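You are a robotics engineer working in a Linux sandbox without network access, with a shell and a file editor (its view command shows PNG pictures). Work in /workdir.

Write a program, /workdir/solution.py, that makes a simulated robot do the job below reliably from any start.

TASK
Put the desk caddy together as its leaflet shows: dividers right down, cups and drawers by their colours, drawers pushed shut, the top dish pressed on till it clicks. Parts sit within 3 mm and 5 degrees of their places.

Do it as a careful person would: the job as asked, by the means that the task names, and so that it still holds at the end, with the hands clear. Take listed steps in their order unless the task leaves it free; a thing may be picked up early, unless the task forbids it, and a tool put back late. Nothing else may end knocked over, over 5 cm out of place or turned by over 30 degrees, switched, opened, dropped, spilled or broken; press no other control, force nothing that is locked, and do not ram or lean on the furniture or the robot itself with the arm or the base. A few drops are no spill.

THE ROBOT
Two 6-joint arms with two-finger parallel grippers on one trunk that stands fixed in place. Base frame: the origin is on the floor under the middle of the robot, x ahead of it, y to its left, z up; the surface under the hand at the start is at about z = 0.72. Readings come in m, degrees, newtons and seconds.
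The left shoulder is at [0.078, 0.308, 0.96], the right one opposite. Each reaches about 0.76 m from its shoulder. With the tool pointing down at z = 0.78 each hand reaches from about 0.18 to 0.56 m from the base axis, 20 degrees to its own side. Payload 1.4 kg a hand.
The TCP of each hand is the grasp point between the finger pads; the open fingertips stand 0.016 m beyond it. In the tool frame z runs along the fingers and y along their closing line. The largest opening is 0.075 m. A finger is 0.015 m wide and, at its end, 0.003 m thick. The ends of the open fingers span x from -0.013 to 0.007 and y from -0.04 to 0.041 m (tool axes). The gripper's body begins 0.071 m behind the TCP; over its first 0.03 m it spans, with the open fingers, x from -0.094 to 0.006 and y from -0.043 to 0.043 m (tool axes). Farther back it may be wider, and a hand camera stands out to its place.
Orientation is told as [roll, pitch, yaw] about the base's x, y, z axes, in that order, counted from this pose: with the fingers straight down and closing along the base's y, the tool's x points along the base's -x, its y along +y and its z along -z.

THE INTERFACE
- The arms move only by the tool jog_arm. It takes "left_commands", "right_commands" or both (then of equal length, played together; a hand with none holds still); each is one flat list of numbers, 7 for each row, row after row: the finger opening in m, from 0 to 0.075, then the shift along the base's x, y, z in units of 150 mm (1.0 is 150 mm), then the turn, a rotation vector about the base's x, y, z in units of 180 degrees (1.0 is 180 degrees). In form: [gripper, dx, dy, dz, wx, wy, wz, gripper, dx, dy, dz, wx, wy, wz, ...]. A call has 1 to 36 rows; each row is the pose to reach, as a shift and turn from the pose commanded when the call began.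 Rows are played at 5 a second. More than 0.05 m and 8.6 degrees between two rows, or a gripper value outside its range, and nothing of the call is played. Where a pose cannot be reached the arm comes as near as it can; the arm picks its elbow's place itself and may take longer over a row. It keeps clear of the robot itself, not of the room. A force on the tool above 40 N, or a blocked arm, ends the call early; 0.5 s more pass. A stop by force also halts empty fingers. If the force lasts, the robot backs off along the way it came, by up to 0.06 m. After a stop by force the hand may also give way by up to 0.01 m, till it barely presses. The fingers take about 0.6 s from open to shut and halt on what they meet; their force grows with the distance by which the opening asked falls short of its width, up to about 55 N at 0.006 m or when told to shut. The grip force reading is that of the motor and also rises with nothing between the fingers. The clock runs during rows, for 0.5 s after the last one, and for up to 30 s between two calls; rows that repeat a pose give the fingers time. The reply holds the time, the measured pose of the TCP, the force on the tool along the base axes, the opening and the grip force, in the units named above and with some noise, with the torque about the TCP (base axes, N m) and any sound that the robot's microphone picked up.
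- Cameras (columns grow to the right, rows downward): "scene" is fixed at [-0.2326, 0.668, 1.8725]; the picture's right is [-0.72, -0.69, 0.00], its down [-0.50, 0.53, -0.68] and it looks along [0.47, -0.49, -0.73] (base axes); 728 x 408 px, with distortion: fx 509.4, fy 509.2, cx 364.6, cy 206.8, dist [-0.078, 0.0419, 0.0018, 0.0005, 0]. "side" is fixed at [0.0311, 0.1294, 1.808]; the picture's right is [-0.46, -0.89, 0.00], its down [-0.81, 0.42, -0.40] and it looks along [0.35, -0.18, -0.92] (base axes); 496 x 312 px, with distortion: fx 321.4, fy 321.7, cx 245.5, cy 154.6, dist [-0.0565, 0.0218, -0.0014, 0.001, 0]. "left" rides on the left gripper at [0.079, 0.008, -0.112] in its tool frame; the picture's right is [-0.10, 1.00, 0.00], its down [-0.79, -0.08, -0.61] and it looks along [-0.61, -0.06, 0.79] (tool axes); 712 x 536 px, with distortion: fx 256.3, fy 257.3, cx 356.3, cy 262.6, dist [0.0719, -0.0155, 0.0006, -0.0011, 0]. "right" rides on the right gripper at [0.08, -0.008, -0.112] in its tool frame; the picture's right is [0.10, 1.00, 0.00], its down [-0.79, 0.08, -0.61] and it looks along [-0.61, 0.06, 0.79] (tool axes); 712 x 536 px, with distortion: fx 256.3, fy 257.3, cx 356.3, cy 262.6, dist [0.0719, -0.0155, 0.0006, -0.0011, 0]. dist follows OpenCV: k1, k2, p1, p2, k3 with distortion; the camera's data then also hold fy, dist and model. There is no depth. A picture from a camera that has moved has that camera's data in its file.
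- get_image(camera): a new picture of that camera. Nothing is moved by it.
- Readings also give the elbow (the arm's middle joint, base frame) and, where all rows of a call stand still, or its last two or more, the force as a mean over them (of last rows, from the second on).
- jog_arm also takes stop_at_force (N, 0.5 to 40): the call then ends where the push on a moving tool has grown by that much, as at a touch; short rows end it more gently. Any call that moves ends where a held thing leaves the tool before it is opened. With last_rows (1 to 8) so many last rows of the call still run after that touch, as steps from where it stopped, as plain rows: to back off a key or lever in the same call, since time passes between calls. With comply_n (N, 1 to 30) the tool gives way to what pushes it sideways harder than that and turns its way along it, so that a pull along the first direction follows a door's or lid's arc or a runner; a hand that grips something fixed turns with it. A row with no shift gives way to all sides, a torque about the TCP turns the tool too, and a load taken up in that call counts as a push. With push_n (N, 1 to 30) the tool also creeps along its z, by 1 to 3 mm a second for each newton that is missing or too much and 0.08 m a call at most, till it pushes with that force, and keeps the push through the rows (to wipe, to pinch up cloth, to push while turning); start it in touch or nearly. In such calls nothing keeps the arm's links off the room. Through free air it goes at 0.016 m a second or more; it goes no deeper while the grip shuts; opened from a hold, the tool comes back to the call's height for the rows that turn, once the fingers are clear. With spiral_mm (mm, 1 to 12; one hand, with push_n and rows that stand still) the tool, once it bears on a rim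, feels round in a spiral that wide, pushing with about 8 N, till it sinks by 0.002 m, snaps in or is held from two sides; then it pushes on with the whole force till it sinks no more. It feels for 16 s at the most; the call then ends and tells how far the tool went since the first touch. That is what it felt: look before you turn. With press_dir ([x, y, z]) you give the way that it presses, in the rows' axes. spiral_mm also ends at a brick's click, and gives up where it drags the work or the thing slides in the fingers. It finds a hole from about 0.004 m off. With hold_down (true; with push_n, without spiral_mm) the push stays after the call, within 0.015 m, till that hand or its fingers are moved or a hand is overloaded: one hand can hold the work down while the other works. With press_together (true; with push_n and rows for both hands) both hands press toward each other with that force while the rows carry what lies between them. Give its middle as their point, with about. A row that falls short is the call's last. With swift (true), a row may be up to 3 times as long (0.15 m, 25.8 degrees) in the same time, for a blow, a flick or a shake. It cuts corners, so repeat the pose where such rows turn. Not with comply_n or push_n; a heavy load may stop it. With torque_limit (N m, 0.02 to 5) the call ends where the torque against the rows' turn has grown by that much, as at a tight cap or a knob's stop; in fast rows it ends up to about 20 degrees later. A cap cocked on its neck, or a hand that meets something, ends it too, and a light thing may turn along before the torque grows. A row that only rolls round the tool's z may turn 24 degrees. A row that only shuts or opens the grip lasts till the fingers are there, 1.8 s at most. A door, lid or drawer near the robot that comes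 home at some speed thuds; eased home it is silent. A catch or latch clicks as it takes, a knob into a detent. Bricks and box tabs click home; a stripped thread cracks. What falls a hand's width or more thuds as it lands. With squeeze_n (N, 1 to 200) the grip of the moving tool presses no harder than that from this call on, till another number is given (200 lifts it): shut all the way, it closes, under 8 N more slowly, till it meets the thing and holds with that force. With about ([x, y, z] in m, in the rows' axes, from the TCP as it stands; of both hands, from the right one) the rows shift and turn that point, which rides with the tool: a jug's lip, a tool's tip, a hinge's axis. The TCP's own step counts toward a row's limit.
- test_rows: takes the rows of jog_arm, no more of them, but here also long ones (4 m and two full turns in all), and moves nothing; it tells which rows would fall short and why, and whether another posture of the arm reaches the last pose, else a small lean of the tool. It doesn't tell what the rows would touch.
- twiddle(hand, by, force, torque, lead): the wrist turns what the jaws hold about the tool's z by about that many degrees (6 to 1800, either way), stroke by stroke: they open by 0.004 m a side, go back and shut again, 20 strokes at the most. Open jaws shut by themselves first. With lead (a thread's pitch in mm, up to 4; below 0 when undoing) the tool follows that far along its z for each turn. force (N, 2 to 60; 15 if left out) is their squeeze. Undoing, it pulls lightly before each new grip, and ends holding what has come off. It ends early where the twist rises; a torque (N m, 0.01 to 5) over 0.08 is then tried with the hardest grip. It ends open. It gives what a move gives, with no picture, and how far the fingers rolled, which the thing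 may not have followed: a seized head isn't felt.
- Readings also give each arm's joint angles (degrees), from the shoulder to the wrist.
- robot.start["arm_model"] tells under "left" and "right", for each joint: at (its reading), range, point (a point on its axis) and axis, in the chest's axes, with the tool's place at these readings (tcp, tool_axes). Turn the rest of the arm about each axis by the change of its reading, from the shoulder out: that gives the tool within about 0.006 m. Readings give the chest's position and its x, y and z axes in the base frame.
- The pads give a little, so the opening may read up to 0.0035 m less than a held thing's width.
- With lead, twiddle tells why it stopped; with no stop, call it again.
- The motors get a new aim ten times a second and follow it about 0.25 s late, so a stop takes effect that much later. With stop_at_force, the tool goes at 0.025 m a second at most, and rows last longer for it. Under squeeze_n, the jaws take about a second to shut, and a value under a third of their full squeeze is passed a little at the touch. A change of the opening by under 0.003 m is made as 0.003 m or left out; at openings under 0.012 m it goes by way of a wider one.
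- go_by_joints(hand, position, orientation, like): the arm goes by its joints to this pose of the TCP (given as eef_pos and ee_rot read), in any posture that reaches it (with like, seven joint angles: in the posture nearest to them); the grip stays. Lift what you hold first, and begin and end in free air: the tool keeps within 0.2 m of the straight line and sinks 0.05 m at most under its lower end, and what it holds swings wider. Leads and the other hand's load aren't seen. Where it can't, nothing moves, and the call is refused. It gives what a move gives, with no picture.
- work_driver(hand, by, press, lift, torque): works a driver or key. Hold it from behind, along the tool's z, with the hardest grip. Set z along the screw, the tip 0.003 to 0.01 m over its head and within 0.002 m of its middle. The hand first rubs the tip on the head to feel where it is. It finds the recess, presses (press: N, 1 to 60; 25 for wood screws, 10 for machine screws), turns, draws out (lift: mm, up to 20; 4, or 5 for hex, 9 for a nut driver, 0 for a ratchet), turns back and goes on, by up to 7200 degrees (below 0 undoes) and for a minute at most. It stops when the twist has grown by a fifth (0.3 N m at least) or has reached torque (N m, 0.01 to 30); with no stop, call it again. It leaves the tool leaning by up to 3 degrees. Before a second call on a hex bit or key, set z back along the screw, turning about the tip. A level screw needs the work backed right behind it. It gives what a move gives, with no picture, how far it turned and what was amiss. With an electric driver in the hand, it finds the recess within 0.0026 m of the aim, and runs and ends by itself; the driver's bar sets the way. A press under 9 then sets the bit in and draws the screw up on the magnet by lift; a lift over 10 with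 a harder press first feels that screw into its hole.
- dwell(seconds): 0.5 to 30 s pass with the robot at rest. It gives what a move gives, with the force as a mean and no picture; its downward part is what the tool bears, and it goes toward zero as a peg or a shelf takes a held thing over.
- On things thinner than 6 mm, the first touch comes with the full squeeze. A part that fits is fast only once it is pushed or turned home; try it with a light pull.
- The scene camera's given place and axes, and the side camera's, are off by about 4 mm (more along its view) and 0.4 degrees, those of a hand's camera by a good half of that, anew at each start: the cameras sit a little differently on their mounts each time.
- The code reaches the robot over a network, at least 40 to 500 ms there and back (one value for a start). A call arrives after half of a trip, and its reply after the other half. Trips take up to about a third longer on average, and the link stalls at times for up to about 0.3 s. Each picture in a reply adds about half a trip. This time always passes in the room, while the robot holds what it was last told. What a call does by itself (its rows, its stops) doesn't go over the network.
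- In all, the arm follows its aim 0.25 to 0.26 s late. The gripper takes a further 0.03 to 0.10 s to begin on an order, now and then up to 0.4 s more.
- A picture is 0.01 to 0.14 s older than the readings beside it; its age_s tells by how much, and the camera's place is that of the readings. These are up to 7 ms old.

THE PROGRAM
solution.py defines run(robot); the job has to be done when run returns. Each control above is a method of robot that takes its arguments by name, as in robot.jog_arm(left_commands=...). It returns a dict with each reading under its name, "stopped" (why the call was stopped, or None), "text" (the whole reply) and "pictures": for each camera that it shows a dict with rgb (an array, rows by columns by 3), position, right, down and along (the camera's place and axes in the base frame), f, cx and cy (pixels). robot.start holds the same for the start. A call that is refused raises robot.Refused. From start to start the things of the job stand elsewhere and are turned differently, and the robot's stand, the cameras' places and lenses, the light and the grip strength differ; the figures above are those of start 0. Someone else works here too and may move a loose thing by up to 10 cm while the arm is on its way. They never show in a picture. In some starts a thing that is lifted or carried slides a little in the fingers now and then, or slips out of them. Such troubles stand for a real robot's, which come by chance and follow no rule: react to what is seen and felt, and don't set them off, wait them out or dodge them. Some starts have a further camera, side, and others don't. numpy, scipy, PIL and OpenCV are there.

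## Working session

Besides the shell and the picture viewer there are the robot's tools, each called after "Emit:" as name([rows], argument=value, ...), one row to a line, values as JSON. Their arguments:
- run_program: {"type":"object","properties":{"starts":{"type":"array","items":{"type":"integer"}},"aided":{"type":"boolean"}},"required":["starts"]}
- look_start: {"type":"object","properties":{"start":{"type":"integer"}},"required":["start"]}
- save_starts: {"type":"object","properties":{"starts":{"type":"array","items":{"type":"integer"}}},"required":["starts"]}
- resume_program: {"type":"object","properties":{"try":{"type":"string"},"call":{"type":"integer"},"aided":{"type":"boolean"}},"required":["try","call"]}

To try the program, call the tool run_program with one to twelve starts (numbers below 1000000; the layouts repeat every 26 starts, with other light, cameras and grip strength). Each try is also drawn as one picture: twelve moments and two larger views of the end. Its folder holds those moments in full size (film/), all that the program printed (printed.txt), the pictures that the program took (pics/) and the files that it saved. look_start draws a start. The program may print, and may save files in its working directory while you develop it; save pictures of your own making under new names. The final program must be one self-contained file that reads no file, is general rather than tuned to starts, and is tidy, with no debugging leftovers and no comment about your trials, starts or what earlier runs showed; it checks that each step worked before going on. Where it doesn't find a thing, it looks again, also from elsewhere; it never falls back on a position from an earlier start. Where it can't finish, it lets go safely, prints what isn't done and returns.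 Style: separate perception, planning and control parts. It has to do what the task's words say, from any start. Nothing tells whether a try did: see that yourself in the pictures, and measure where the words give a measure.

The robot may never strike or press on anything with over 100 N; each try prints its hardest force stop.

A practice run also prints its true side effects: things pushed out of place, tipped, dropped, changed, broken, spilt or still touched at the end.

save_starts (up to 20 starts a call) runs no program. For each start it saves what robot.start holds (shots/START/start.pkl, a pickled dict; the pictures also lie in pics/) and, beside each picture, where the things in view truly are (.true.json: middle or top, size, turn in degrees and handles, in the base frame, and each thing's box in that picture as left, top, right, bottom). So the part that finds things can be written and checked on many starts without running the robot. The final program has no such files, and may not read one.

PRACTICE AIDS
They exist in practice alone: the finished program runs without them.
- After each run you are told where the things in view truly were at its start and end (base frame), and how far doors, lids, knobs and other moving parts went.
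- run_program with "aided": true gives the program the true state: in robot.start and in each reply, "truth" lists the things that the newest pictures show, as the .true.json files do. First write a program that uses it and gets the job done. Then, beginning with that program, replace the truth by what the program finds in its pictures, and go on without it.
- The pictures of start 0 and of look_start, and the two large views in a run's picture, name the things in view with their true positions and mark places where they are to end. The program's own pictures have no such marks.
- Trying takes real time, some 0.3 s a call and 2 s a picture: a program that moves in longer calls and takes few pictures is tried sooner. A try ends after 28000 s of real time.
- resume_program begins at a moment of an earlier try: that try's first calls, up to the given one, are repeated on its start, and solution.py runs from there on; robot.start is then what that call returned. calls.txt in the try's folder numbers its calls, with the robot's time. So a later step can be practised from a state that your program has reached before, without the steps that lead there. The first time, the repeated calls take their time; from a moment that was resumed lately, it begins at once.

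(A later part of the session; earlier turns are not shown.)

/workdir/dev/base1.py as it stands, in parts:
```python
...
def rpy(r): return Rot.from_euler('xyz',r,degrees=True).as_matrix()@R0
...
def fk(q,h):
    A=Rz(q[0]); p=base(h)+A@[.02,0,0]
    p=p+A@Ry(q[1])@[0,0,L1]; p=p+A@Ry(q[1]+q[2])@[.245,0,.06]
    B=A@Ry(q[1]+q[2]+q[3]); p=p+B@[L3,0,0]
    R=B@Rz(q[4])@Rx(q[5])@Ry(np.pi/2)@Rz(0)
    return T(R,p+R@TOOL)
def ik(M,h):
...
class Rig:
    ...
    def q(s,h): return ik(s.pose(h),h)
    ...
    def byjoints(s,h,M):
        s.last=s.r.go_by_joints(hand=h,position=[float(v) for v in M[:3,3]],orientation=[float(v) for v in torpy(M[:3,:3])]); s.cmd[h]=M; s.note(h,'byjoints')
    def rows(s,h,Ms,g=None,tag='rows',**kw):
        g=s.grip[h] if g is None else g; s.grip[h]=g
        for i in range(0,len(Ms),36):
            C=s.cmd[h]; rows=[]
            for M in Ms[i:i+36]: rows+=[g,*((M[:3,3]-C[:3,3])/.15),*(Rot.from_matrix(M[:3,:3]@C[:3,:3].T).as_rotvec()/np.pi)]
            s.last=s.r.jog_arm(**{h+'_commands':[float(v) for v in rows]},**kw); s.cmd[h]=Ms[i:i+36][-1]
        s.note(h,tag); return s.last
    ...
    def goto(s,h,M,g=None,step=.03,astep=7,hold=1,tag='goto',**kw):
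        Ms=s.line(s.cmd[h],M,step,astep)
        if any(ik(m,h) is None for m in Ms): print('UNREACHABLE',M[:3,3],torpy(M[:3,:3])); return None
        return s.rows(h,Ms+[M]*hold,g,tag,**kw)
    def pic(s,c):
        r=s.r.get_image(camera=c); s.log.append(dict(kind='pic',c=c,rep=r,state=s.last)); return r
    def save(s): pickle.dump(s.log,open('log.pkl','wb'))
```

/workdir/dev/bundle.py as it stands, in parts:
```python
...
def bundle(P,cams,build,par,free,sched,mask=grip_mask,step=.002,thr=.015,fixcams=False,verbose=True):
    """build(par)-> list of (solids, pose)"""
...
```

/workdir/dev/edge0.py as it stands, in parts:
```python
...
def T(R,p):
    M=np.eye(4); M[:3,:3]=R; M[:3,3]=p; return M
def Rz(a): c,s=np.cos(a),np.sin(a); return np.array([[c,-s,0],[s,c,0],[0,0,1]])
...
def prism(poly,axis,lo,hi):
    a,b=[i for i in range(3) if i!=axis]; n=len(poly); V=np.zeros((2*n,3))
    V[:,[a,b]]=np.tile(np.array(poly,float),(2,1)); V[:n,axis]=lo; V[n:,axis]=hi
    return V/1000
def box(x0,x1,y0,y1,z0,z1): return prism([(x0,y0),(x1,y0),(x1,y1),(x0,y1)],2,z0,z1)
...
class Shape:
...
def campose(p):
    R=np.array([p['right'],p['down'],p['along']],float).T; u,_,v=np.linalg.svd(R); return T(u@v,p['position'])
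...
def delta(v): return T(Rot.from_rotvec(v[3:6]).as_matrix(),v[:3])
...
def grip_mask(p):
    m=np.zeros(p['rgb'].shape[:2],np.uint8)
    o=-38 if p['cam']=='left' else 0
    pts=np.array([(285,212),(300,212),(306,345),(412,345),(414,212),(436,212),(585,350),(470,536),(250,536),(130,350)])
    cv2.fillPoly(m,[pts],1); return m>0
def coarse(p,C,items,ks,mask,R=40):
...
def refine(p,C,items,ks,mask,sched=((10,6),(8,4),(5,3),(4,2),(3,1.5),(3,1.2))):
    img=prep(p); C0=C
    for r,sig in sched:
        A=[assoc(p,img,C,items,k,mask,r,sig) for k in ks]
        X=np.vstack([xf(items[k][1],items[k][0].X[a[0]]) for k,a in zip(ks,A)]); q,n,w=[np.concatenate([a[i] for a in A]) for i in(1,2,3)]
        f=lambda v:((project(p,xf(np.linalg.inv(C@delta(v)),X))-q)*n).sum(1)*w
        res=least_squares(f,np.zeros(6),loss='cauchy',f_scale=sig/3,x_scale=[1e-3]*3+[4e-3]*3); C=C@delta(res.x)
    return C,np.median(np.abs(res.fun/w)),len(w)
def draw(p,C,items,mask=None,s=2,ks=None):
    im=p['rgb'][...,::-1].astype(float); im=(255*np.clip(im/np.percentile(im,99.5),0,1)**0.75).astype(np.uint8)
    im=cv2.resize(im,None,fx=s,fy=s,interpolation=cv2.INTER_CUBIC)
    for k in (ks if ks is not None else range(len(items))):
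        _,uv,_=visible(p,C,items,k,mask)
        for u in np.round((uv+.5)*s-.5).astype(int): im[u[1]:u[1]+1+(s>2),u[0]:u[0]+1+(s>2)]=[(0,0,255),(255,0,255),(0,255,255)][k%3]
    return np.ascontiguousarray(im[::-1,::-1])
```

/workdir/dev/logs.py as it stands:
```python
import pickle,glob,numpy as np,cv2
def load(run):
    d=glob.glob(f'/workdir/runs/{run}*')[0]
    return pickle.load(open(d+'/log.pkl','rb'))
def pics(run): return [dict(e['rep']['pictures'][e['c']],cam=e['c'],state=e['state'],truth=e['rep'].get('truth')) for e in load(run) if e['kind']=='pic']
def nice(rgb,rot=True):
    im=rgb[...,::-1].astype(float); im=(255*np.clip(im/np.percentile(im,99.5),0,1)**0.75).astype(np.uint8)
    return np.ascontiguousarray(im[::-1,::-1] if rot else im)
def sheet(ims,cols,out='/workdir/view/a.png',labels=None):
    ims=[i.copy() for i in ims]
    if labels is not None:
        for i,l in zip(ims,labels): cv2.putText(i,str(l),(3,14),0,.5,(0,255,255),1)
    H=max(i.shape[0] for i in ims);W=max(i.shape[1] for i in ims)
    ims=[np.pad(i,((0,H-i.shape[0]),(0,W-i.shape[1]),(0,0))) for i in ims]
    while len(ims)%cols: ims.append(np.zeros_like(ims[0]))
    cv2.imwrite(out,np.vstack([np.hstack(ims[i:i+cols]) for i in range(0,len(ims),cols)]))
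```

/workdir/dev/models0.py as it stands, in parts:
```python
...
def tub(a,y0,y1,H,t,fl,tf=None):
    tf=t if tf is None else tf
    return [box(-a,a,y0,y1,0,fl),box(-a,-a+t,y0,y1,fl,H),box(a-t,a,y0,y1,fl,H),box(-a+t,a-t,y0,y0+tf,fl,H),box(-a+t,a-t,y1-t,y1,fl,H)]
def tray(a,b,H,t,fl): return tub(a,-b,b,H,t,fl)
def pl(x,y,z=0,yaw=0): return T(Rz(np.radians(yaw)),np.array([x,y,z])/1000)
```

View /workdir/view/a.png

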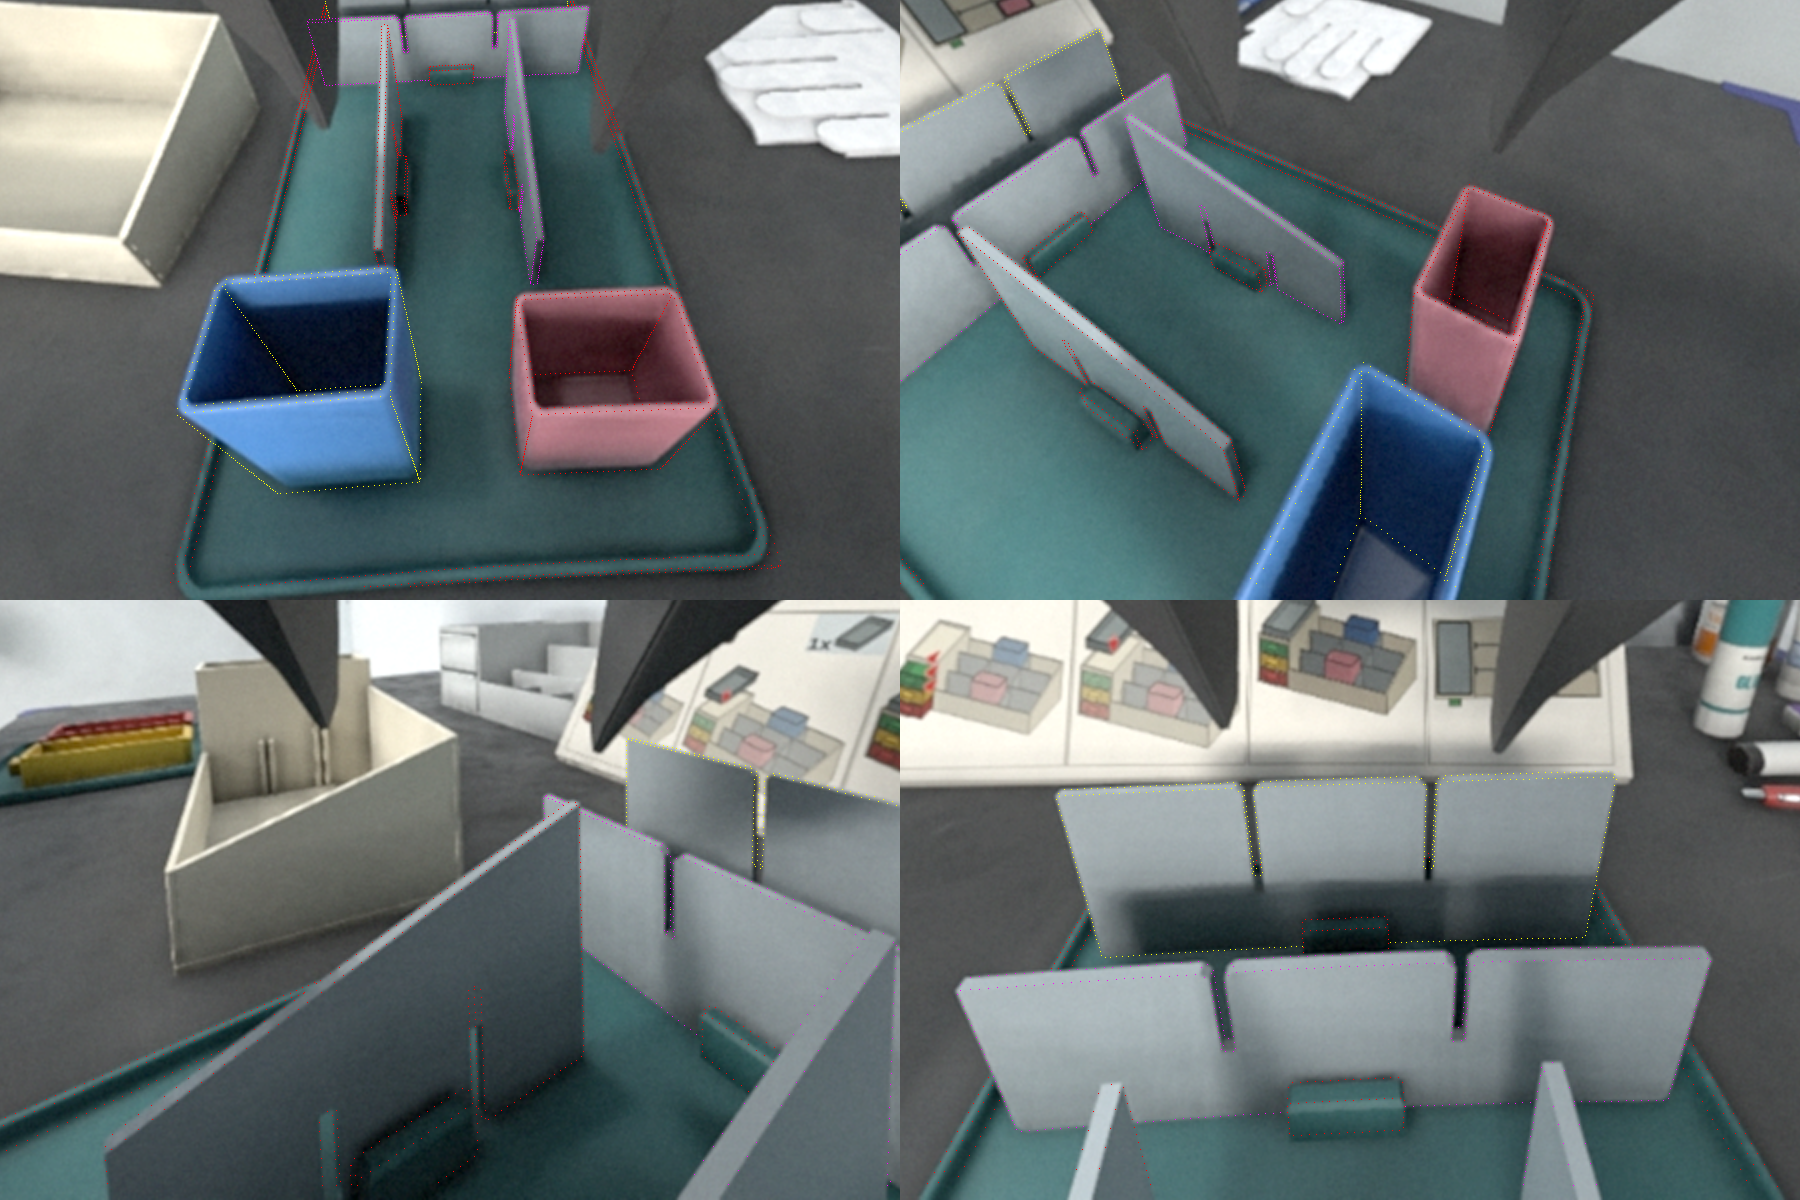

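```bash
cd /workdir; cat >> dev/models0.py <<'E'
def rtub(a,b,H,t,fl,c,a0=None,b0=None):
    o=[(-a+c,-b),(a-c,-b),(a,-b+c),(a,b-c),(a-c,b),(-a+c,b),(-a,b-c),(-a,-b+c)]
    a,b,c=a-t,b-t,max(c-.586*t,.3)
    n=[(-a+c,-b),(a-c,-b),(a,-b+c),(a,b-c),(a-c,b),(-a+c,b),(-a,b-c),(-a,-b+c)]
    return [prism(o,2,0,fl)]+[prism([o[i],o[(i+1)%8],n[(i+1)%8],n[i]],2,fl,H) for i in range(8)]
E
cat > dev/t4.py <<'E'
import sys; sys.path.insert(0,'/workdir/dev')
from logs import *; from models0 import *; from bundle import *
P=pics('005')
MT=T(Rz(np.radians(-92)),[.469,.215,.72])
par=dict(a=26.5,y0=-50,H=26,t=2.5,fl=2.5,tf=3,ka=8,kz0=7,kz1=19,ky=-64,yr=64,da=26.5,db=56.5,dH=22,dt=2,df=2,dc=2.5,
 x1=-43,y1=-76.5,x2=53.7,y2=-48.2,x3=-43,y3=78.5,x4=43,y4=82,a1=0,a2=2,a3=0,a4=0,ta=100,tb=165,tH=10.7,tt=2.5)
def build(q):
    g=lambda i:MT@pl(q[f'x{i}'],q[f'y{i}'],4,q[f'a{i}'])
    d=tub(q['a'],q['y0'],q['yr'],q['H'],q['t'],q['fl'],q['tf'])+[box(-q['ka'],q['ka'],q['ky'],q['y0'],q['kz0'],q['kz1'])]
    return [(tray(q['ta'],q['tb'],q['tH'],q['tt'],4),MT),(d,g(1)),(d,g(2)),(d,g(3)),(rtub(q['da'],q['db'],q['dH'],q['dt'],q['df'],q['dc']),g(4))]
items=[(Shape(s,.003),M) for s,M in build(par)]; cams={}
for i in [23,24,25,26,27,28,29,30,41]:
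    p=P[i]; m=grip_mask(p); C0=campose(p); ks=range(5)
    C=coarse(p,C0,items,ks,m); C,e,n=refine(p,C,items,ks,m); cams[i]=C
    print(i,p['cam'],((C[:3,3]-C0[:3,3])*1e3).round(1),Rot.from_matrix(C[:3,:3]@C0[:3,:3].T).as_rotvec(degrees=True).round(2),round(e,2),n)
par,cams=bundle(P,cams,build,par,['y0','ka','kz0','kz1','x2','y2','a2','x4','y4','y3'],[(10,5),(6,3),(4,2)],thr=.008)
par,cams=bundle(P,cams,build,par,[k for k in par if k not in('x1','y1','a1','H','ta','tb')],[(5,3),(4,2),(3,1.5),(3,1.2),(2,1)],thr=.008)
pickle.dump((par,cams),open('/workdir/dev/drw005.pkl','wb'))
items=[(Shape(s,.002),M) for s,M in build(par)]
sheet([draw(P[i],cams[i],items,s=2)[572:,250:1150] for i in (24,26,27,28)],2)
E
python3 dev/t4.py
```

```text
23 left [4.8 3.9 0.9] [ 0.94  0.95 -3.05] 0.48 1167
24 left [3.  1.1 0.4] [ 4.57  0.98 -2.27] 0.6 1203
25 left [3.9 2.7 0.8] [ 1.37  1.27 -2.8 ] 0.4 915
26 left [ 4.2  5.2 -0.3] [ 1.88  1.3  -2.34] 0.4 899
27 left [-2.6  3.7 -2.7] [ 2.18  1.44 -2.81] 0.69 868
28 left [ 5.4 -1.4  0.2] [ 1.83 -1.07 -1.78] 0.89 1244
29 left [ 1.6  2.1 -2.3] [ 1.52  1.68 -2.93] 0.64 1405
30 left [7.6 4.7 1. ] [ 2.01  0.69 -2.51] 0.47 1374
41 left [4.4 6.2 0.5] [-0.03  0.97 -3.17] 0.59 2098
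med 0.649 y0=-49.68(0.05) ka=8.77(0.06) kz0=7.81(0.15) kz1=17.82(0.10) x2=54.68(0.04) y2=-48.34(0.07) a2=1.65(0.04) x4=43.49(0.03) y4=82.89(0.07) y3=79.01(0.07)
med 0.34 a=26.40(0.02) y0=-51.31(0.08) t=2.99(0.02) fl=3.59(0.09) tf=3.04(0.07) ka=8.67(0.06) kz0=7.93(0.20) kz1=18.19(0.14) ky=-65.60(0.13) yr=62.04(0.10) da=26.67(0.03) db=57.18(0.10) dH=21.62(0.09) dt=1.80(0.04) df=-0.42(31.02) dc=1.73(0.11) x2=54.29(0.05) y2=-48.71(0.08) x3=-42.86(0.04) y3=78.66(0.10) x4=43.35(0.05) y4=82.11(0.16) a2=1.29(0.05) a3=0.02(0.03) a4=-0.08(0.04) tH=10.59(0.06) tt=2.41(0.03)
```

View /workdir/view/a.png

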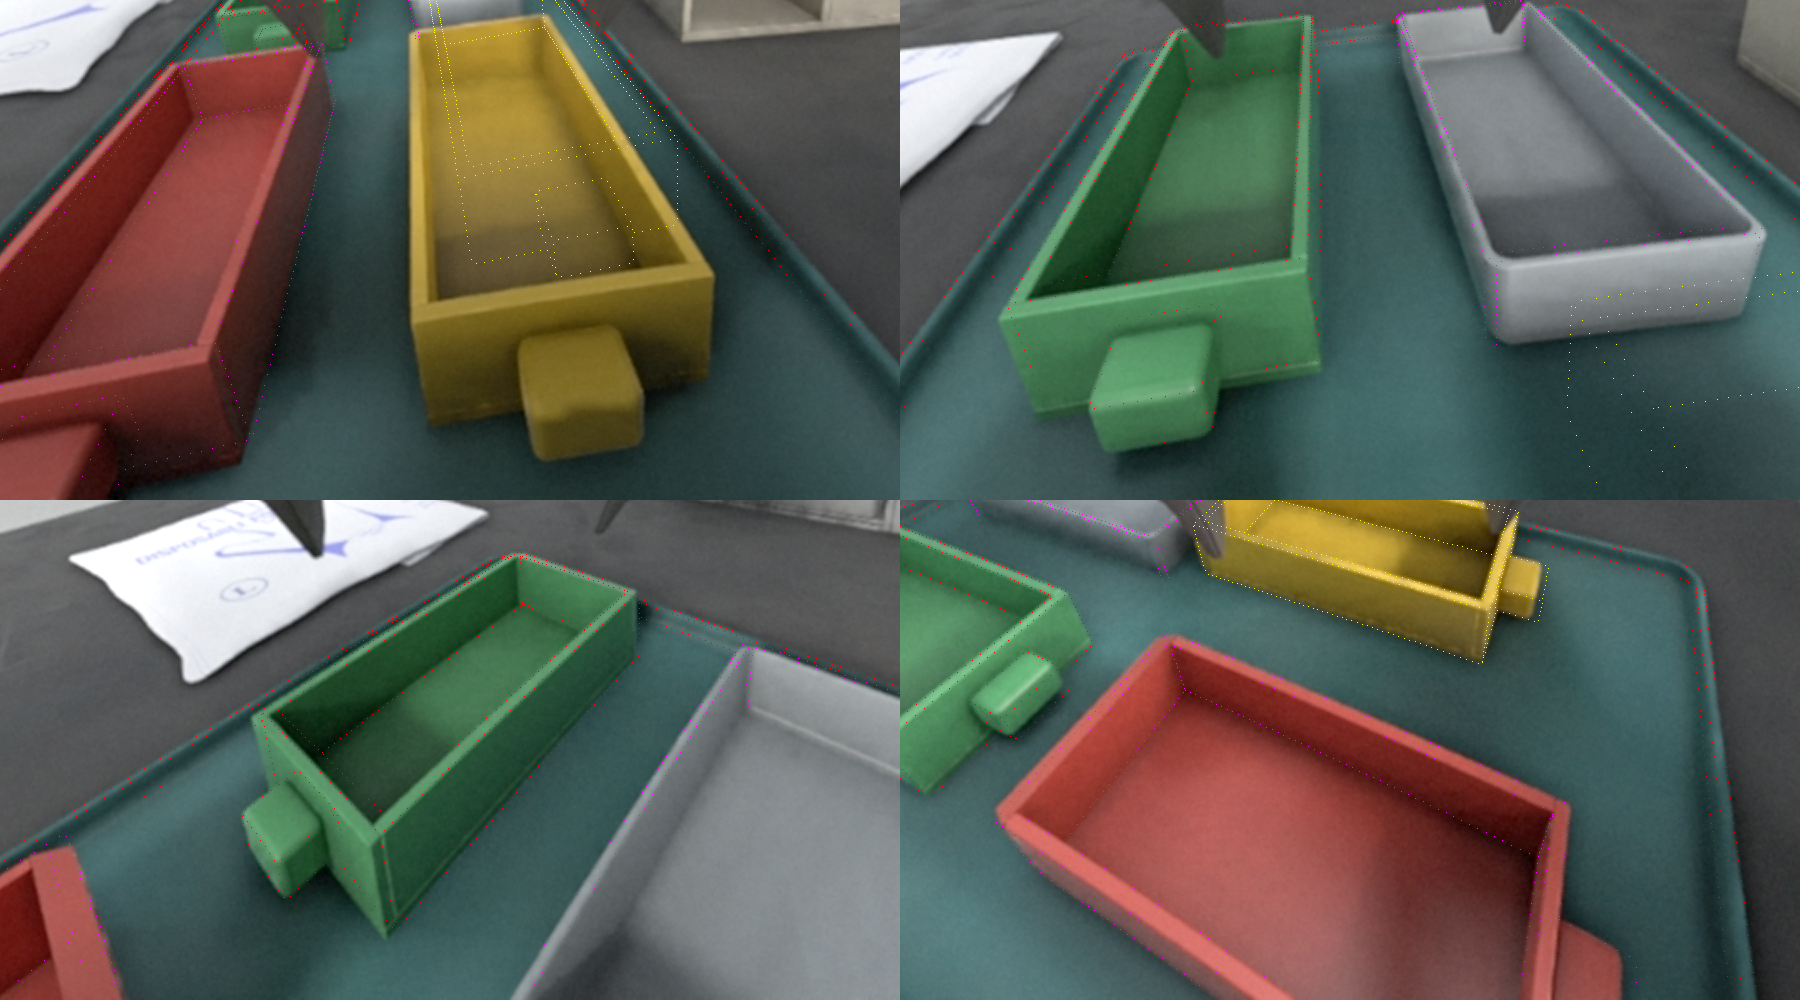

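```bash
cd /workdir; cat > dev/t5.py <<'E'
import sys; sys.path.insert(0,'/workdir/dev')
from logs import *; from models0 import *; from bundle import *
from base1 import fk,ik,rpy
np.set_printoptions(precision=2,suppress=True,linewidth=200)
P=pics('005'); D=[]
for g,f in enumerate(['body005','tray005','drw005']):
    par,cams=pickle.load(open(f'/workdir/dev/{f}.pkl','rb'))
    for i,C in cams.items():
        p=P[i];h=p['cam'];s=p['state'];M=T(rpy(s[h+'_ee_rot']),s[h+'_eef_pos'])
        D.append(dict(i=i,g=g,h=h,C=C,q=ik(M,h),X=np.linalg.inv(M)@campose(p)))
for h in('right','left'):
    d=sorted([e for e in D if e['h']==h],key=lambda e:e['i']); X=d[0]['X']; print(X[:3,3]*1e3, np.std([e['X'][:3,3] for e in d],0)*1e3)
    cen=[np.array([.513,-.043,.72]),np.array([.504,-.301,.72]),np.array([.469,.215,.72])]
    def G(v,g): return T(np.eye(3),cen[g])@delta([v[0]*1e-3,v[1]*1e-3,0,0,0,np.radians(v[2])])@T(np.eye(3),-cen[g])
    def res(v):
        out=[]
        for e in d:
            F=fk(e['q']+np.radians(v[:6]),h)@X@delta(np.r_[v[6:9]*1e-3,np.radians(v[9:12])]); C=G(v[12+3*e['g']:],e['g'])@e['C']
            out+=[*(C[:3,3]-F[:3,3])*1e3,*Rot.from_matrix(C[:3,:3]@F[:3,:3].T).as_rotvec(degrees=True)*3]
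        return np.r_[out,v[6:9]/2,v[9:12]/.25,v[12:]/.3]
    r=least_squares(res,np.zeros(21),loss='soft_l1'); v=r.x; print(h,v)
    for e in d:
        Mt=G(v[12+3*e['g']:],e['g'])@e['C']@np.linalg.inv(X@delta(np.r_[v[6:9]*1e-3,np.radians(v[9:12])]))
        qt=ik(Mt,h); F=fk(e['q']+np.radians(v[:6]),h)
        print(e['i'],e['g'],np.degrees(e['q']).round(0),'dq',np.degrees(qt-e['q']),'tcp res',(Mt[:3,3]-F[:3,3])*1e3)
E
python3 dev/t5.py
```

```text
[  78.26   -8.08 -112.04] [0.35 0.47 0.19]
right [-1.51  1.24 -1.69  2.48  2.02  3.84  1.19 -2.07 -1.3   0.04  0.14  0.05 -0.1   0.73 -0.62 -0.97 -0.81 -0.17  0.    0.    0.  ]
0 0 [ 8. 11.  9. 50. -3.  8.] dq [-1.43  1.22 -1.56  2.41  1.61  3.97] tcp res [-0.17 -0.61 -0.45]
1 0 [ 27.  51. -32.  53.  -9.  26.] dq [-1.84  1.45 -1.88  2.74  1.93  3.46] tcp res [ 0.88 -3.46 -0.96]
2 0 [ 27.  51. -28.  43.  -7.  15.] dq [-1.48  1.5  -1.96  2.87  1.71  3.57] tcp res [-0.39 -1.19 -1.18]
3 0 [26. 39.  0. 17.  2. -3.] dq [-1.19  1.88 -2.29  3.06  1.81  3.75] tcp res [-1.16  1.78 -3.04]
4 0 [ 26.  47. -22.  50.  20. -51.] dq [-1.59  1.97 -2.89  3.48  1.66  3.66] tcp res [ 1.33 -1.41 -0.82]
5 0 [ 28.  47. -20.  39.  26. -46.] dq [-2.15  0.91 -0.58  1.81  2.46  3.54] tcp res [ 0.69 -4.96 -1.91]
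6 0 [ 23.  40.   4.   8.  34. -35.] dq [-1.86  1.08 -0.84  2.31  2.58  3.32] tcp res [-2.56 -3.13 -2.32]
7 0 [ 37.  58. -44.  49.  16. -30.] dq [-1.89  2.24 -3.38  4.09  2.06  3.01] tcp res [ 1.7  -3.91 -1.88]
9 0 [ 13.  31.   4.  34.  40. -59.] dq [-1.67  1.68 -2.42  3.55  2.16  3.66] tcp res [-0.27 -1.01 -0.31]
10 0 [ 3. 19. 11. 40. -1.  2.] dq [-1.19  1.17 -1.79  2.69  1.81  4.02] tcp res [-0.33  1.67  0.82]
10 1 [ 3. 19. 11. 40. -1.  2.] dq [-1.29  0.92 -0.95  1.64  1.74  3.94] tcp res [-0.1   0.73 -1.05]
11 0 [-1. 23. 11. 45.  0. -1.] dq [-1.25  1.06 -1.84  2.71  1.78  4.07] tcp res [0.21 1.09 1.73]
11 1 [-1. 23. 11. 45.  0. -1.] dq [-1.38  1.12 -1.54  2.09  1.79  3.96] tcp res [1.01 0.2  0.09]
12 1 [ -1.  20.  17.  44.  17. -59.] dq [-1.87  1.01 -1.28  1.84  2.26  3.89] tcp res [ 0.74 -1.57 -0.13]
13 1 [ -2.  18.  18.  42. -16.  55.] dq [-1.34  0.9  -1.11  1.95  2.02  4.04] tcp res [-0.4   1.12 -0.32]
14 1 [ -3.  35.  -3.  48.  28. -70.] dq [-1.47  1.31 -2.15  2.63  2.16  4.1 ] tcp res [1.66 0.64 1.75]
15 1 [ -3.  35.   9.  23.  39. -55.] dq [-1.46  1.21 -1.89  2.69  2.09  3.97] tcp res [0.37 0.51 1.13]
16 1 [  0.  34.   1.  35. -29.  55.] dq [-1.55  1.17 -1.79  2.52  2.14  3.86] tcp res [0.6  0.02 0.98]
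17 1 [ 0. 40. -1. 16. -1.  0.] dq [-1.46  1.27 -2.06  2.84  2.05  3.8 ] tcp res [0.71 0.47 1.36]
18 1 [  0.  53. -27.  33.  -0.   0.] dq [-1.4   1.74 -3.09  3.39  2.    3.84] tcp res [2.15 0.88 2.03]
19 1 [  0.  57. -32.  30.   0.   0.] dq [-1.4   2.01 -3.58  3.84  2.01  3.86] tcp res [1.86 1.06 1.5 ]
20 1 [ -1.  51. -20.  27.  24. -33.] dq [-1.43  1.55 -2.45  2.97  2.05  3.94] tcp res [1.18 0.82 0.77]
21 1 [ -9.   6.   4.  71.   2. -10.] dq [-2.23  1.3  -1.73  2.44  2.89  3.13] tcp res [ 0.2  -1.8  -0.01]
[  80.62    7.19 -111.74] [0.52 0.65 0.38]
left [-0.    1.27 -1.48  1.54  0.14  2.85 -0.43  1.44  1.42 -0.05  0.08  0.09 -1.64 -0.02 -0.2   0.    0.    0.    0.14  0.44  0.11]
22 0 [-12.  18.  11.  47.   3. -12.] dq [-0.05  1.15 -1.55  1.75  0.13  2.45] tcp res [-0.48 -0.56  1.  ]
23 2 [-12.  33.  16.  31.   3. -12.] dq [-0.07  0.74 -0.9   1.08 -0.    2.84] tcp res [-0.53 -0.77  1.18]
24 2 [-23.  20.  45.  -7.  13. -19.] dq [-1.26  1.11 -1.46  2.31  2.34  2.59] tcp res [-3.03 -0.52  0.68]
25 2 [-11.  55. -23.  38.   4. -10.] dq [-0.26  1.43 -2.33  2.22  0.1   2.61] tcp res [ 0.94 -2.84  2.3 ]
26 2 [-12.  42.   8.   7.   6. -10.] dq [ 0.11  1.17 -1.51  1.84 -0.1   2.79] tcp res [-0.59  0.4   0.47]
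27 2 [-12.  46.  -6.  31.  30. -56.] dq [-0.21  0.12  0.18 -0.02  0.33  3.22] tcp res [-0.75 -0.95  2.86]
28 2 [-14.  25.  28.  23. -14.  43.] dq [ 0.01  1.58 -2.14  1.98  0.26  2.78] tcp res [ 1.85 -0.04  0.47]
29 2 [-11.  24.  28.  31.  19. -69.] dq [-0.15  1.12 -1.53  1.31  0.1   2.92] tcp res [ 1.51 -1.3   1.05]
30 0 [-21.  20.  10.  34.   1.  -1.] dq [-0.02  1.17 -1.53  1.77  0.45  2.54] tcp res [-0.35  0.71  0.74]
30 2 [-21.  20.  10.  34.   1.  -1.] dq [-0.15  0.87 -0.64  0.81  0.63  2.62] tcp res [-0.92  0.52 -0.8 ]
31 0 [-28.  56. -43.  53.   7. -16.] dq [ 0.15  3.35 -5.98  4.41  0.2   2.97] tcp res [3.23 0.32 2.14]
32 0 [-30.  44. -17.  36.   9. -17.] dq [ 0.34  3.14 -3.64  2.4  -0.68  2.78] tcp res [ 3.82 -1.33 -5.77]
33 0 [-34.  29.  17.  -2.  18. -17.] dq [ 0.19  1.45 -1.82  1.95  0.23  3.06] tcp res [ 1.13  1.75 -0.35]
34 0 [-40.  19.  31.  -5.  22. -20.] dq [ 0.2   1.46 -1.55  1.6   0.34  3.22] tcp res [ 1.13  2.15 -0.95]
35 0 [-44.  29.  41. -28.  30. -24.] dq [ 0.35  1.39 -1.41  1.07  0.38  3.59] tcp res [2.42 2.94 0.22]
37 0 [-35.  19.  24.   8.   3.  -4.] dq [-0.25  1.31 -1.47  1.64  0.55  2.92] tcp res [-0.81 -0.24 -0.5 ]
38 0 [-32.  55. -41.  59. -18.  45.] dq [-0.31  0.75  0.43 -0.43  0.36  2.19] tcp res [-0.84 -2.48 -3.8 ]
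39 0 [-39.  52. -28.  29. -13.  17.] dq [ 0.74  0.89 -0.17  0.39 -0.84  3.2 ] tcp res [ 2.5   4.39 -1.88]
40 0 [-37.  50. -17.  11. -20.  19.] dq [-0.02  1.88 -2.41  2.4   0.13  2.98] tcp res [ 0.28 -0.29 -2.13]
41 2 [-0.  5.  5. 71. -0. -0.] dq [ 0.13  1.26 -1.19  1.14 -0.56  3.13] tcp res [ 0.54 -1.15 -1.26]
```

```bash
cd /workdir; cat dev/base1.py > solution.py; cat >> solution.py <<'E'
OFF={'right':np.radians([-1.51,1.24,-1.69,2.48,2.02,3.84]),'left':np.radians([0,1.27,-1.48,1.54,.14,2.85])}
def P(h,x,y,z,tilt,yaw,roll=0): return fk(ik(T(rpy([roll,-tilt,yaw]),[x,y,z]),h)-OFF[h],h)
def true(g,h): return fk(g.q(h)+OFF[h],h)
def jq(g,h):
    a=np.array(g.last[h+'_joint angles']); return np.array([a[0],a[1],a[3]-90,a[4],90-a[5],a[6]])
def run(robot):
    g=Rig(robot); h='right'
    g.byjoints('left',P('left',.30,.35,1.0,5,0)); g.byjoints(h,P(h,.38,-.10,.92,10,0))
    q0=ik(g.cmd[h],h)
    for j in(0,1,3):
        for a in [-1.5,0,.1,.2,.3,.4,.5,.6,.7,.8]:
            q=q0.copy(); q[j]+=np.radians(a); g.rows(h,[fk(q,h)],tag='quiet'); print('step',j,a,(jq(g,h)-np.degrees(q0)).round(2),np.degrees(g.q(h)-q0).round(2))
    for n in(1,1,1,4,4,4,12,12,12):
        g.rows(h,[fk(q0-np.radians(2.5),h)]*2,tag='quiet')
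        g.rows(h,[fk(q0-np.radians(2.5)*(1-i/n),h) for i in range(1,n+1)],tag='quiet'); print('ramp',n,(jq(g,h)-np.degrees(q0)).round(2),np.degrees(g.q(h)-q0).round(2))
    for k in range(4):
        g.rows(h,[fk(q0+np.radians(1.2)*(1-i/12)*(-1)**(i//2),h) for i in range(13)],tag='quiet'); print('dither',(jq(g,h)-np.degrees(q0)).round(2))
    g.goto(h,P(h,.36,-.06,.95,10,0))
    g.goto('left',P('left',.36,.10,1.0,45,-90)); g.pic('left')
    g.goto(h,g.cmd[h],g=0,hold=4); g.pic('left'); g.pic(h)
    g.goto(h,P(h,.36,-.08,.95,10,60)); g.pic('left')
    g.goto(h,g.cmd[h],g=.02,hold=4); g.pic('left'); g.pic(h)
    g.goto(h,g.cmd[h],g=.05,hold=4); g.pic('left'); g.pic(h)
    g.goto('left',P('left',.30,.35,1.0,5,0))
    g.goto(h,P(h,.36,-.08,.80,10,30),g=0)
    for z in(.75,.74,.735,.73,.725,.72,.71,.70,.69,.68,.67):
        g.goto(h,P(h,.36,-.08,z,10,30),tag='quiet'); print('press',z,true(g,h)[:3,3],np.degrees(g.q(h)-ik(g.cmd[h],h)).round(2),g.last[h+'_ft_force'],g.last[h+'_torque'],g.last['stopped'])
    g.pic(h)
    g.goto(h,P(h,.36,-.08,.90,10,30))
    g.goto(h,P(h,.645,-.292,.86,35,3),g=.075); g.pic(h)
    g.goto(h,P(h,.645,-.292,.789,35,3)); g.pic(h)
    g.goto(h,P(h,.555,-.297,.789,35,3),step=.006); g.pic(h)
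    g.goto(h,P(h,.57,-.297,.88,35,3)); g.pic(h)
    g.save()
E
python3 - <<'E'
import sys; sys.path.insert(0,'/workdir/dev')
from solution import *
for a in [('left',.36,.10,1.0,45,-90),('right',.36,-.06,.95,10,0),('right',.36,-.08,.95,10,60),('right',.645,-.292,.86,35,3),('right',.38,-.10,.92,10,0)]:
    print(np.degrees(ik(P(*a),a[0])))
E
```

```text
[-20.7386   3.9208  11.0785  54.1714 -41.5384  58.982 ]
[38.8604 24.1289 -9.0225 64.8845 -8.0673 33.0882]
[ 38.6304  21.3428  -4.9964  62.3962   1.8512 -26.4071]
[  2.0436  52.6879 -30.8616  31.1687  -0.6056  -5.8607]
[32.3877 23.1393 -0.7283 56.9535 -7.1328 26.6527]
```

Emit:
run_program(starts=[5], aided=true)

```text
start 5: the program ran to its end; ended at 110 s after 91 calls; force stops 1, the hardest at 41 N; side effects: none; picture: runs/006_start5/film.png
truly, at the start (base frame, m): caddy body middle [0.513, -0.043, 0.77], turned -96.0 degrees; low long divider middle [0.584, -0.296, 0.751], turned -87.0 degrees; tall long divider middle [0.634, -0.293, 0.759], turned -87.0 degrees; sloped cross divider middle [0.49, -0.267, 0.762], turned -87.0 degrees; sloped cross divider middle [0.494, -0.336, 0.762], turned -87.0 degrees; blue pen cup middle [0.38, -0.263, 0.773], turned -87.0 degrees; pink clip cup middle [0.385, -0.353, 0.761], turned -87.0 degrees; red caddy drawer middle [0.394, 0.261, 0.737], turned -92.0 degrees; yellow caddy drawer middle [0.392, 0.175, 0.737], turned -92.0 degrees; green caddy drawer middle [0.549, 0.256, 0.737], turned -92.0 degrees; caddy top dish middle [0.55, 0.17, 0.735], turned -92.0 degrees; caddy drawers tray middle [0.469, 0.215, 0.725], turned -92.0 degrees; caddy dividers tray middle [0.504, -0.301, 0.729], turned -87.0 degrees
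truly, at the end (base frame, m): caddy body middle [0.513, -0.043, 0.77], turned -96.0 degrees; low long divider middle [0.584, -0.296, 0.751], turned -87.0 degrees; tall long divider middle [0.634, -0.293, 0.759], turned -87.0 degrees; sloped cross divider middle [0.49, -0.267, 0.762], turned -87.0 degrees; sloped cross divider middle [0.494, -0.336, 0.762], turned -87.0 degrees; blue pen cup middle [0.38, -0.263, 0.773], turned -87.0 degrees; pink clip cup middle [0.385, -0.353, 0.761], turned -87.0 degrees; red caddy drawer middle [0.394, 0.261, 0.737], turned -92.0 degrees; yellow caddy drawer middle [0.392, 0.175, 0.737], turned -92.0 degrees; green caddy drawer middle [0.549, 0.256, 0.737], turned -92.0 degrees; caddy top dish middle [0.55, 0.17, 0.735], turned -92.0 degrees; caddy dividers tray middle [0.504, -0.301, 0.729], turned -87.0 degrees; desk caddy leaflet middle [0.831, -0.231, 0.853], turned -90.0 degrees; loose stack of plastic gloves middle [0.584, -0.548, 0.723], its own corners [[0.527, -0.481, 0.722], [0.524, -0.614, 0.723], [0.664, -0.604, 0.723], [0.644, -0.473, 0.722]], 100% lying open; caddy drawers tray middle [0.469, 0.215, 0.725], turned -92.0 degrees; pen middle [0.688, -0.565, 0.725], turned -84.0 degrees
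] [ 0.49 -0.57 -0.54  0.79  0.19  0.09] [0.9, -0.1, 0.5] [-0.03, 0.01, 0.01] None
press 0.73 [ 0.3599 -0.0752  0.7379] [ 0.51 -1.07 -0.41  1.06  0.18  0.1 ] [-1.4, -0.4, 4.9] [0.0, 0.01, 0.02] None
press 0.725 [ 0.3598 -0.0751  0.7376] [ 0.53 -1.81 -0.45  1.84  0.18  0.12] [-2.3, 0.6, 7.2] [-0.01, 0.02, 0.07] None
press 0.72 [ 0.3598 -0.0752  0.7373] [ 0.51 -2.57 -0.45  2.6   0.18  0.11] [-2.2, -0.2, 9.8] [-0.04, 0.04, 0.01] None
press 0.71 [ 0.3596 -0.0751  0.7367] [ 0.55 -4.05 -0.55  4.28  0.17  0.15] [-4.1, -2.1, 15.5] [-0.05, 0.13, 0.01] None
press 0.7 [ 0.3597 -0.0749  0.736 ] [ 0.56 -5.32 -1.02  6.42  0.19  0.16] [-5.3, -2.4, 22.8] [-0.05, 0.15, -0.01] None
press 0.69 [ 0.3597 -0.075   0.7355] [ 0.44 -6.61 -1.47  8.65  0.41  0.14] [-4.7, -2.4, 28.4] [-0.1, 0.24, -0.01] None
press 0.68 [ 0.3585 -0.0758  0.7324] [ 0.45 -7.62 -1.62 10.51  0.44  0.15] [-6.2, -3.9, 33.4] [-0.12, 0.26, 0.02] None
quiet right [ 0.362  -0.0772  0.6736] -> [0.3522, -0.079, 0.7393] [-2.2, -8.2, 35.9] [0.6, -2.3, 7.0] 0.0 0.1 stopped in row 2 (right hand): the force on the tool passed its limit at 41 N (the readings are from after the stop); the commanded pose is now the measured one t 96.1 ['stops so far: 1, the hardest at 41 N', 'stopped in row 2 (right hand): the force on the tool passed its limit at 41 N (the readings are from after the stop); the commanded pose is now the measured one']
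press 0.67 [ 0.3504 -0.0814  0.7373] [ 0.46 -9.85 -1.73 15.44  0.57 -0.02] [0.6, -2.3, 7.0] [-0.01, 0.07, 0.03] stopped in row 2 (right hand): the force on the tool passed its limit at 41 N (the readings are from after the stop); the commanded pose is now the measured one
goto right [ 0.3616 -0.0775  0.9006] -> [0.3594, -0.075, 0.9527] [-2.1, -9.5, 35.9] [0.5, -0.2, 0.0] 0.0 0.1 None t 98.6 ['stops so far: 1, the hardest at 41 N']
goto right [ 0.6491 -0.2852  0.8665] -> [0.6472, -0.2813, 0.9322] [-5.3, -35.9, 10.2] [-3.4, 0.2, -1.5] 0.0748 0.1 None t 101.9 ['stops so far: 1, the hardest at 41 N']
goto right [ 0.6492 -0.2852  0.7959] -> [0.6488, -0.2804, 0.8628] [-5.2, -35.6, 10.1] [0.5, -0.4, 0.9] 0.0748 0.0 None t 103.4 ['stops so far: 1, the hardest at 41 N']
goto right [ 0.5574 -0.2927  0.7949] -> [0.5541, -0.2881, 0.8488] [-4.9, -34.1, 9.5] [1.5, 0.5, 0.3] 0.0748 0.0 None t 107.6 ['stops so far: 1, the hardest at 41 N']
goto right [ 0.5726 -0.2923  0.8851] -> [0.5692, -0.2885, 0.9369] [-4.9, -34.4, 9.5] [-0.8, -0.3, -0.9] 0.0748 0.1 None t 109.3 ['stops so far: 1, the hardest at 41 N']
```

```bash
cd /workdir; D=$(ls -d runs/* | tail -1); echo $D; cut -c1-170 $D/printed.txt | grep -v '^goto' | head -48
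```

```text
runs/006_start5
byjoints left [0.3    0.3474 0.9985] -> [0.3031, 0.3487, 0.9978] [0.2, -6.3, 3.0] [1.6, 0.2, 1.3] 0.0751 0.1 None t 1.3 []
byjoints right [ 0.3806 -0.0979  0.9203] -> [0.3787, -0.0981, 0.9221] [-1.4, -12.7, 5.5] [-1.1, 0.2, 0.1] 0.0751 0.0 None t 3.0 []
step 0 -1.5 [-1.39 -0.54  0.43 -0.05  0.33 -0.25] [-1.4  -0.48  0.44 -0.02  0.31 -0.26]
step 0 0 [-0.29 -0.44  0.33  0.05  0.03 -0.15] [-0.26 -0.51  0.42 -0.04  0.01 -0.13]
step 0 0.1 [-0.19 -0.44  0.33  0.05  0.03 -0.05] [-0.19 -0.48  0.37 -0.06  0.09 -0.06]
step 0 0.2 [-0.09 -0.44  0.33  0.05  0.03 -0.05] [-0.08 -0.51  0.4  -0.05  0.09 -0.06]
step 0 0.3 [-0.09 -0.44  0.33  0.05  0.13 -0.15] [-0.06 -0.53  0.39 -0.04  0.1  -0.13]
step 0 0.4 [ 0.11 -0.44  0.33  0.05  0.13 -0.15] [ 0.16 -0.48  0.35 -0.04  0.1  -0.12]
step 0 0.5 [ 0.21 -0.44  0.33  0.05  0.13 -0.15] [ 0.18 -0.46  0.32 -0.03  0.09 -0.09]
step 0 0.6 [ 0.41 -0.44  0.33  0.05  0.13 -0.05] [ 0.38 -0.46  0.3  -0.01  0.09 -0.1 ]
step 0 0.7 [ 0.41 -0.44  0.23  0.05  0.13 -0.05] [ 0.43 -0.46  0.3  -0.    0.08 -0.04]
step 0 0.8 [ 0.61 -0.44  0.23  0.05  0.13  0.05] [ 0.66 -0.45  0.28  0.02  0.06  0.08]
step 1 -1.5 [ 0.41 -0.74  0.23  0.15 -0.07  0.15] [ 0.41 -0.67  0.13  0.21 -0.04  0.11]
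step 1 0 [ 0.21 -0.74  0.33  0.05  0.13  0.05] [ 0.22 -0.65  0.24  0.11  0.11  0.03]
step 1 0.1 [ 0.21 -0.54  0.33  0.05  0.13  0.05] [ 0.29 -0.51  0.32  0.04  0.05  0.11]
step 1 0.2 [ 0.21 -0.54  0.33  0.05  0.13  0.05] [ 0.29 -0.51  0.32  0.04  0.05  0.11]
step 1 0.3 [ 0.21 -0.54  0.33 -0.05  0.13  0.05] [ 0.25 -0.47  0.29 -0.02  0.15  0.07]
step 1 0.4 [ 0.21 -0.54  0.33 -0.05  0.13  0.05] [ 0.25 -0.47  0.29 -0.02  0.15  0.07]
step 1 0.5 [ 0.21 -0.54  0.33 -0.25  0.13  0.05] [ 0.21 -0.45  0.31 -0.15  0.11  0.02]
step 1 0.6 [ 0.21  0.16  0.23  0.15  0.13 -0.05] [ 0.21  0.13  0.28  0.04  0.2  -0.11]
step 1 0.7 [ 0.21  0.16  0.23  0.15  0.13 -0.05] [ 0.21  0.13  0.28  0.04  0.2  -0.11]
step 1 0.8 [ 0.21  0.16  0.23  0.05  0.13 -0.05] [ 0.19  0.2   0.19  0.06  0.18 -0.02]
step 3 -1.5 [ 0.31  0.16  0.13 -1.15  0.03  0.05] [ 0.28  0.07  0.21 -1.2   0.01  0.02]
step 3 0 [ 0.21  0.16  0.13 -0.35  0.13  0.05] [ 0.16  0.1   0.22 -0.39  0.12 -0.01]
step 3 0.1 [ 0.21  0.06  0.13 -0.35  0.13  0.05] [ 0.18  0.09  0.21 -0.37  0.12  0.01]
step 3 0.2 [ 0.21  0.06  0.13 -0.35  0.13  0.05] [ 0.18  0.09  0.19 -0.35  0.12  0.01]
step 3 0.3 [0.21 0.16 0.13 0.35 0.13 0.05] [ 0.16  0.1   0.22  0.36  0.19 -0.03]
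step 3 0.4 [0.21 0.16 0.13 0.35 0.13 0.05] [ 0.17  0.04  0.31  0.24  0.14 -0.03]
step 3 0.5 [0.21 0.06 0.13 0.35 0.13 0.05] [ 0.17  0.03  0.3   0.26  0.14 -0.03]
step 3 0.6 [0.21 0.06 0.13 0.35 0.13 0.05] [ 0.17  0.03  0.3   0.26  0.14 -0.03]
step 3 0.7 [0.21 0.06 0.13 0.35 0.13 0.05] [ 0.16  0.02  0.3   0.28  0.14 -0.04]
step 3 0.8 [0.21 0.06 0.13 0.45 0.13 0.05] [0.21 0.07 0.24 0.42 0.09 0.02]
ramp 1 [-0.19 -0.54 -0.47 -0.05 -0.17 -0.25] [-0.2  -0.55 -0.44 -0.11 -0.09 -0.36]
ramp 1 [-0.29 -0.84 -0.37 -0.15  0.03 -0.15] [-0.24 -0.86 -0.3  -0.3  -0.01 -0.15]
ramp 1 [-0.19 -0.94 -0.17 -0.55 -0.17 -0.05] [-0.16 -0.98 -0.06 -0.6  -0.12 -0.1 ]
ramp 4 [-0.09 -0.64 -0.27 -0.35 -0.37 -0.15] [-0.1  -0.7  -0.2  -0.4  -0.36 -0.19]
ramp 4 [ 0.01 -0.54 -0.27 -0.35 -0.47 -0.05] [-0.   -0.57 -0.24 -0.41 -0.49  0.01]
ramp 4 [-0.09 -0.74 -0.17 -0.15 -0.37  0.05] [-0.07 -0.76 -0.05 -0.29 -0.29 -0.05]
ramp 12 [-0.19 -0.94  0.33 -0.35 -0.17  0.05] [-0.18 -0.92  0.39 -0.44 -0.11 -0.04]
ramp 12 [ 0.01 -0.64 -0.27 -0.25 -0.27 -0.15] [ 0.   -0.7  -0.19 -0.31 -0.31 -0.18]
ramp 12 [-0.19 -0.64 -0.17 -0.25 -0.17 -0.05] [-0.12 -0.65 -0.12 -0.39 -0.19 -0.1 ]
dither [ 0.21  0.06  0.03  0.05 -0.07  0.15]
dither [ 0.31 -0.04  0.33 -0.15 -0.07  0.15]
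dither [0.21 0.06 0.33 0.15 0.13 0.35]
dither [ 0.31  0.16  0.13  0.15 -0.07  0.05]
press 0.75 [ 0.3592 -0.0759  0.7549] [ 0.49 -0.63 -0.3   0.61  0.19  0.08] [0.3, -0.5, 0.9] [-0.03, 0.06, 0.02] None
press 0.74 [ 0.3594 -0.0755  0.7453] [ 0.51 -0.61 -0.5   0.88  0.19  0.1 ] [0.2, -0.1, 0.4] [-0.04, 0.06, 0.02] None
press 0.735 [ 0.36   -0.0752  0.7402] [ 0.49 -0.57 -0.54  0.79  0.19  0.09] [0.9, -0.1, 0.5] [-0.03, 0.01, 0.01] None
```

```bash
cd /workdir; python3 - <<'E'
import sys; sys.path.insert(0,'/workdir/dev')
from logs import *
P=pics('006'); print([p['cam'] for p in P])
sheet([nice(P[i]['rgb']) for i in (0,3,2,5)],2,labels=(0,3,2,5))
E
```

```text
['left', 'left', 'right', 'left', 'left', 'right', 'left', 'right', 'right', 'right', 'right', 'right', 'right']
```

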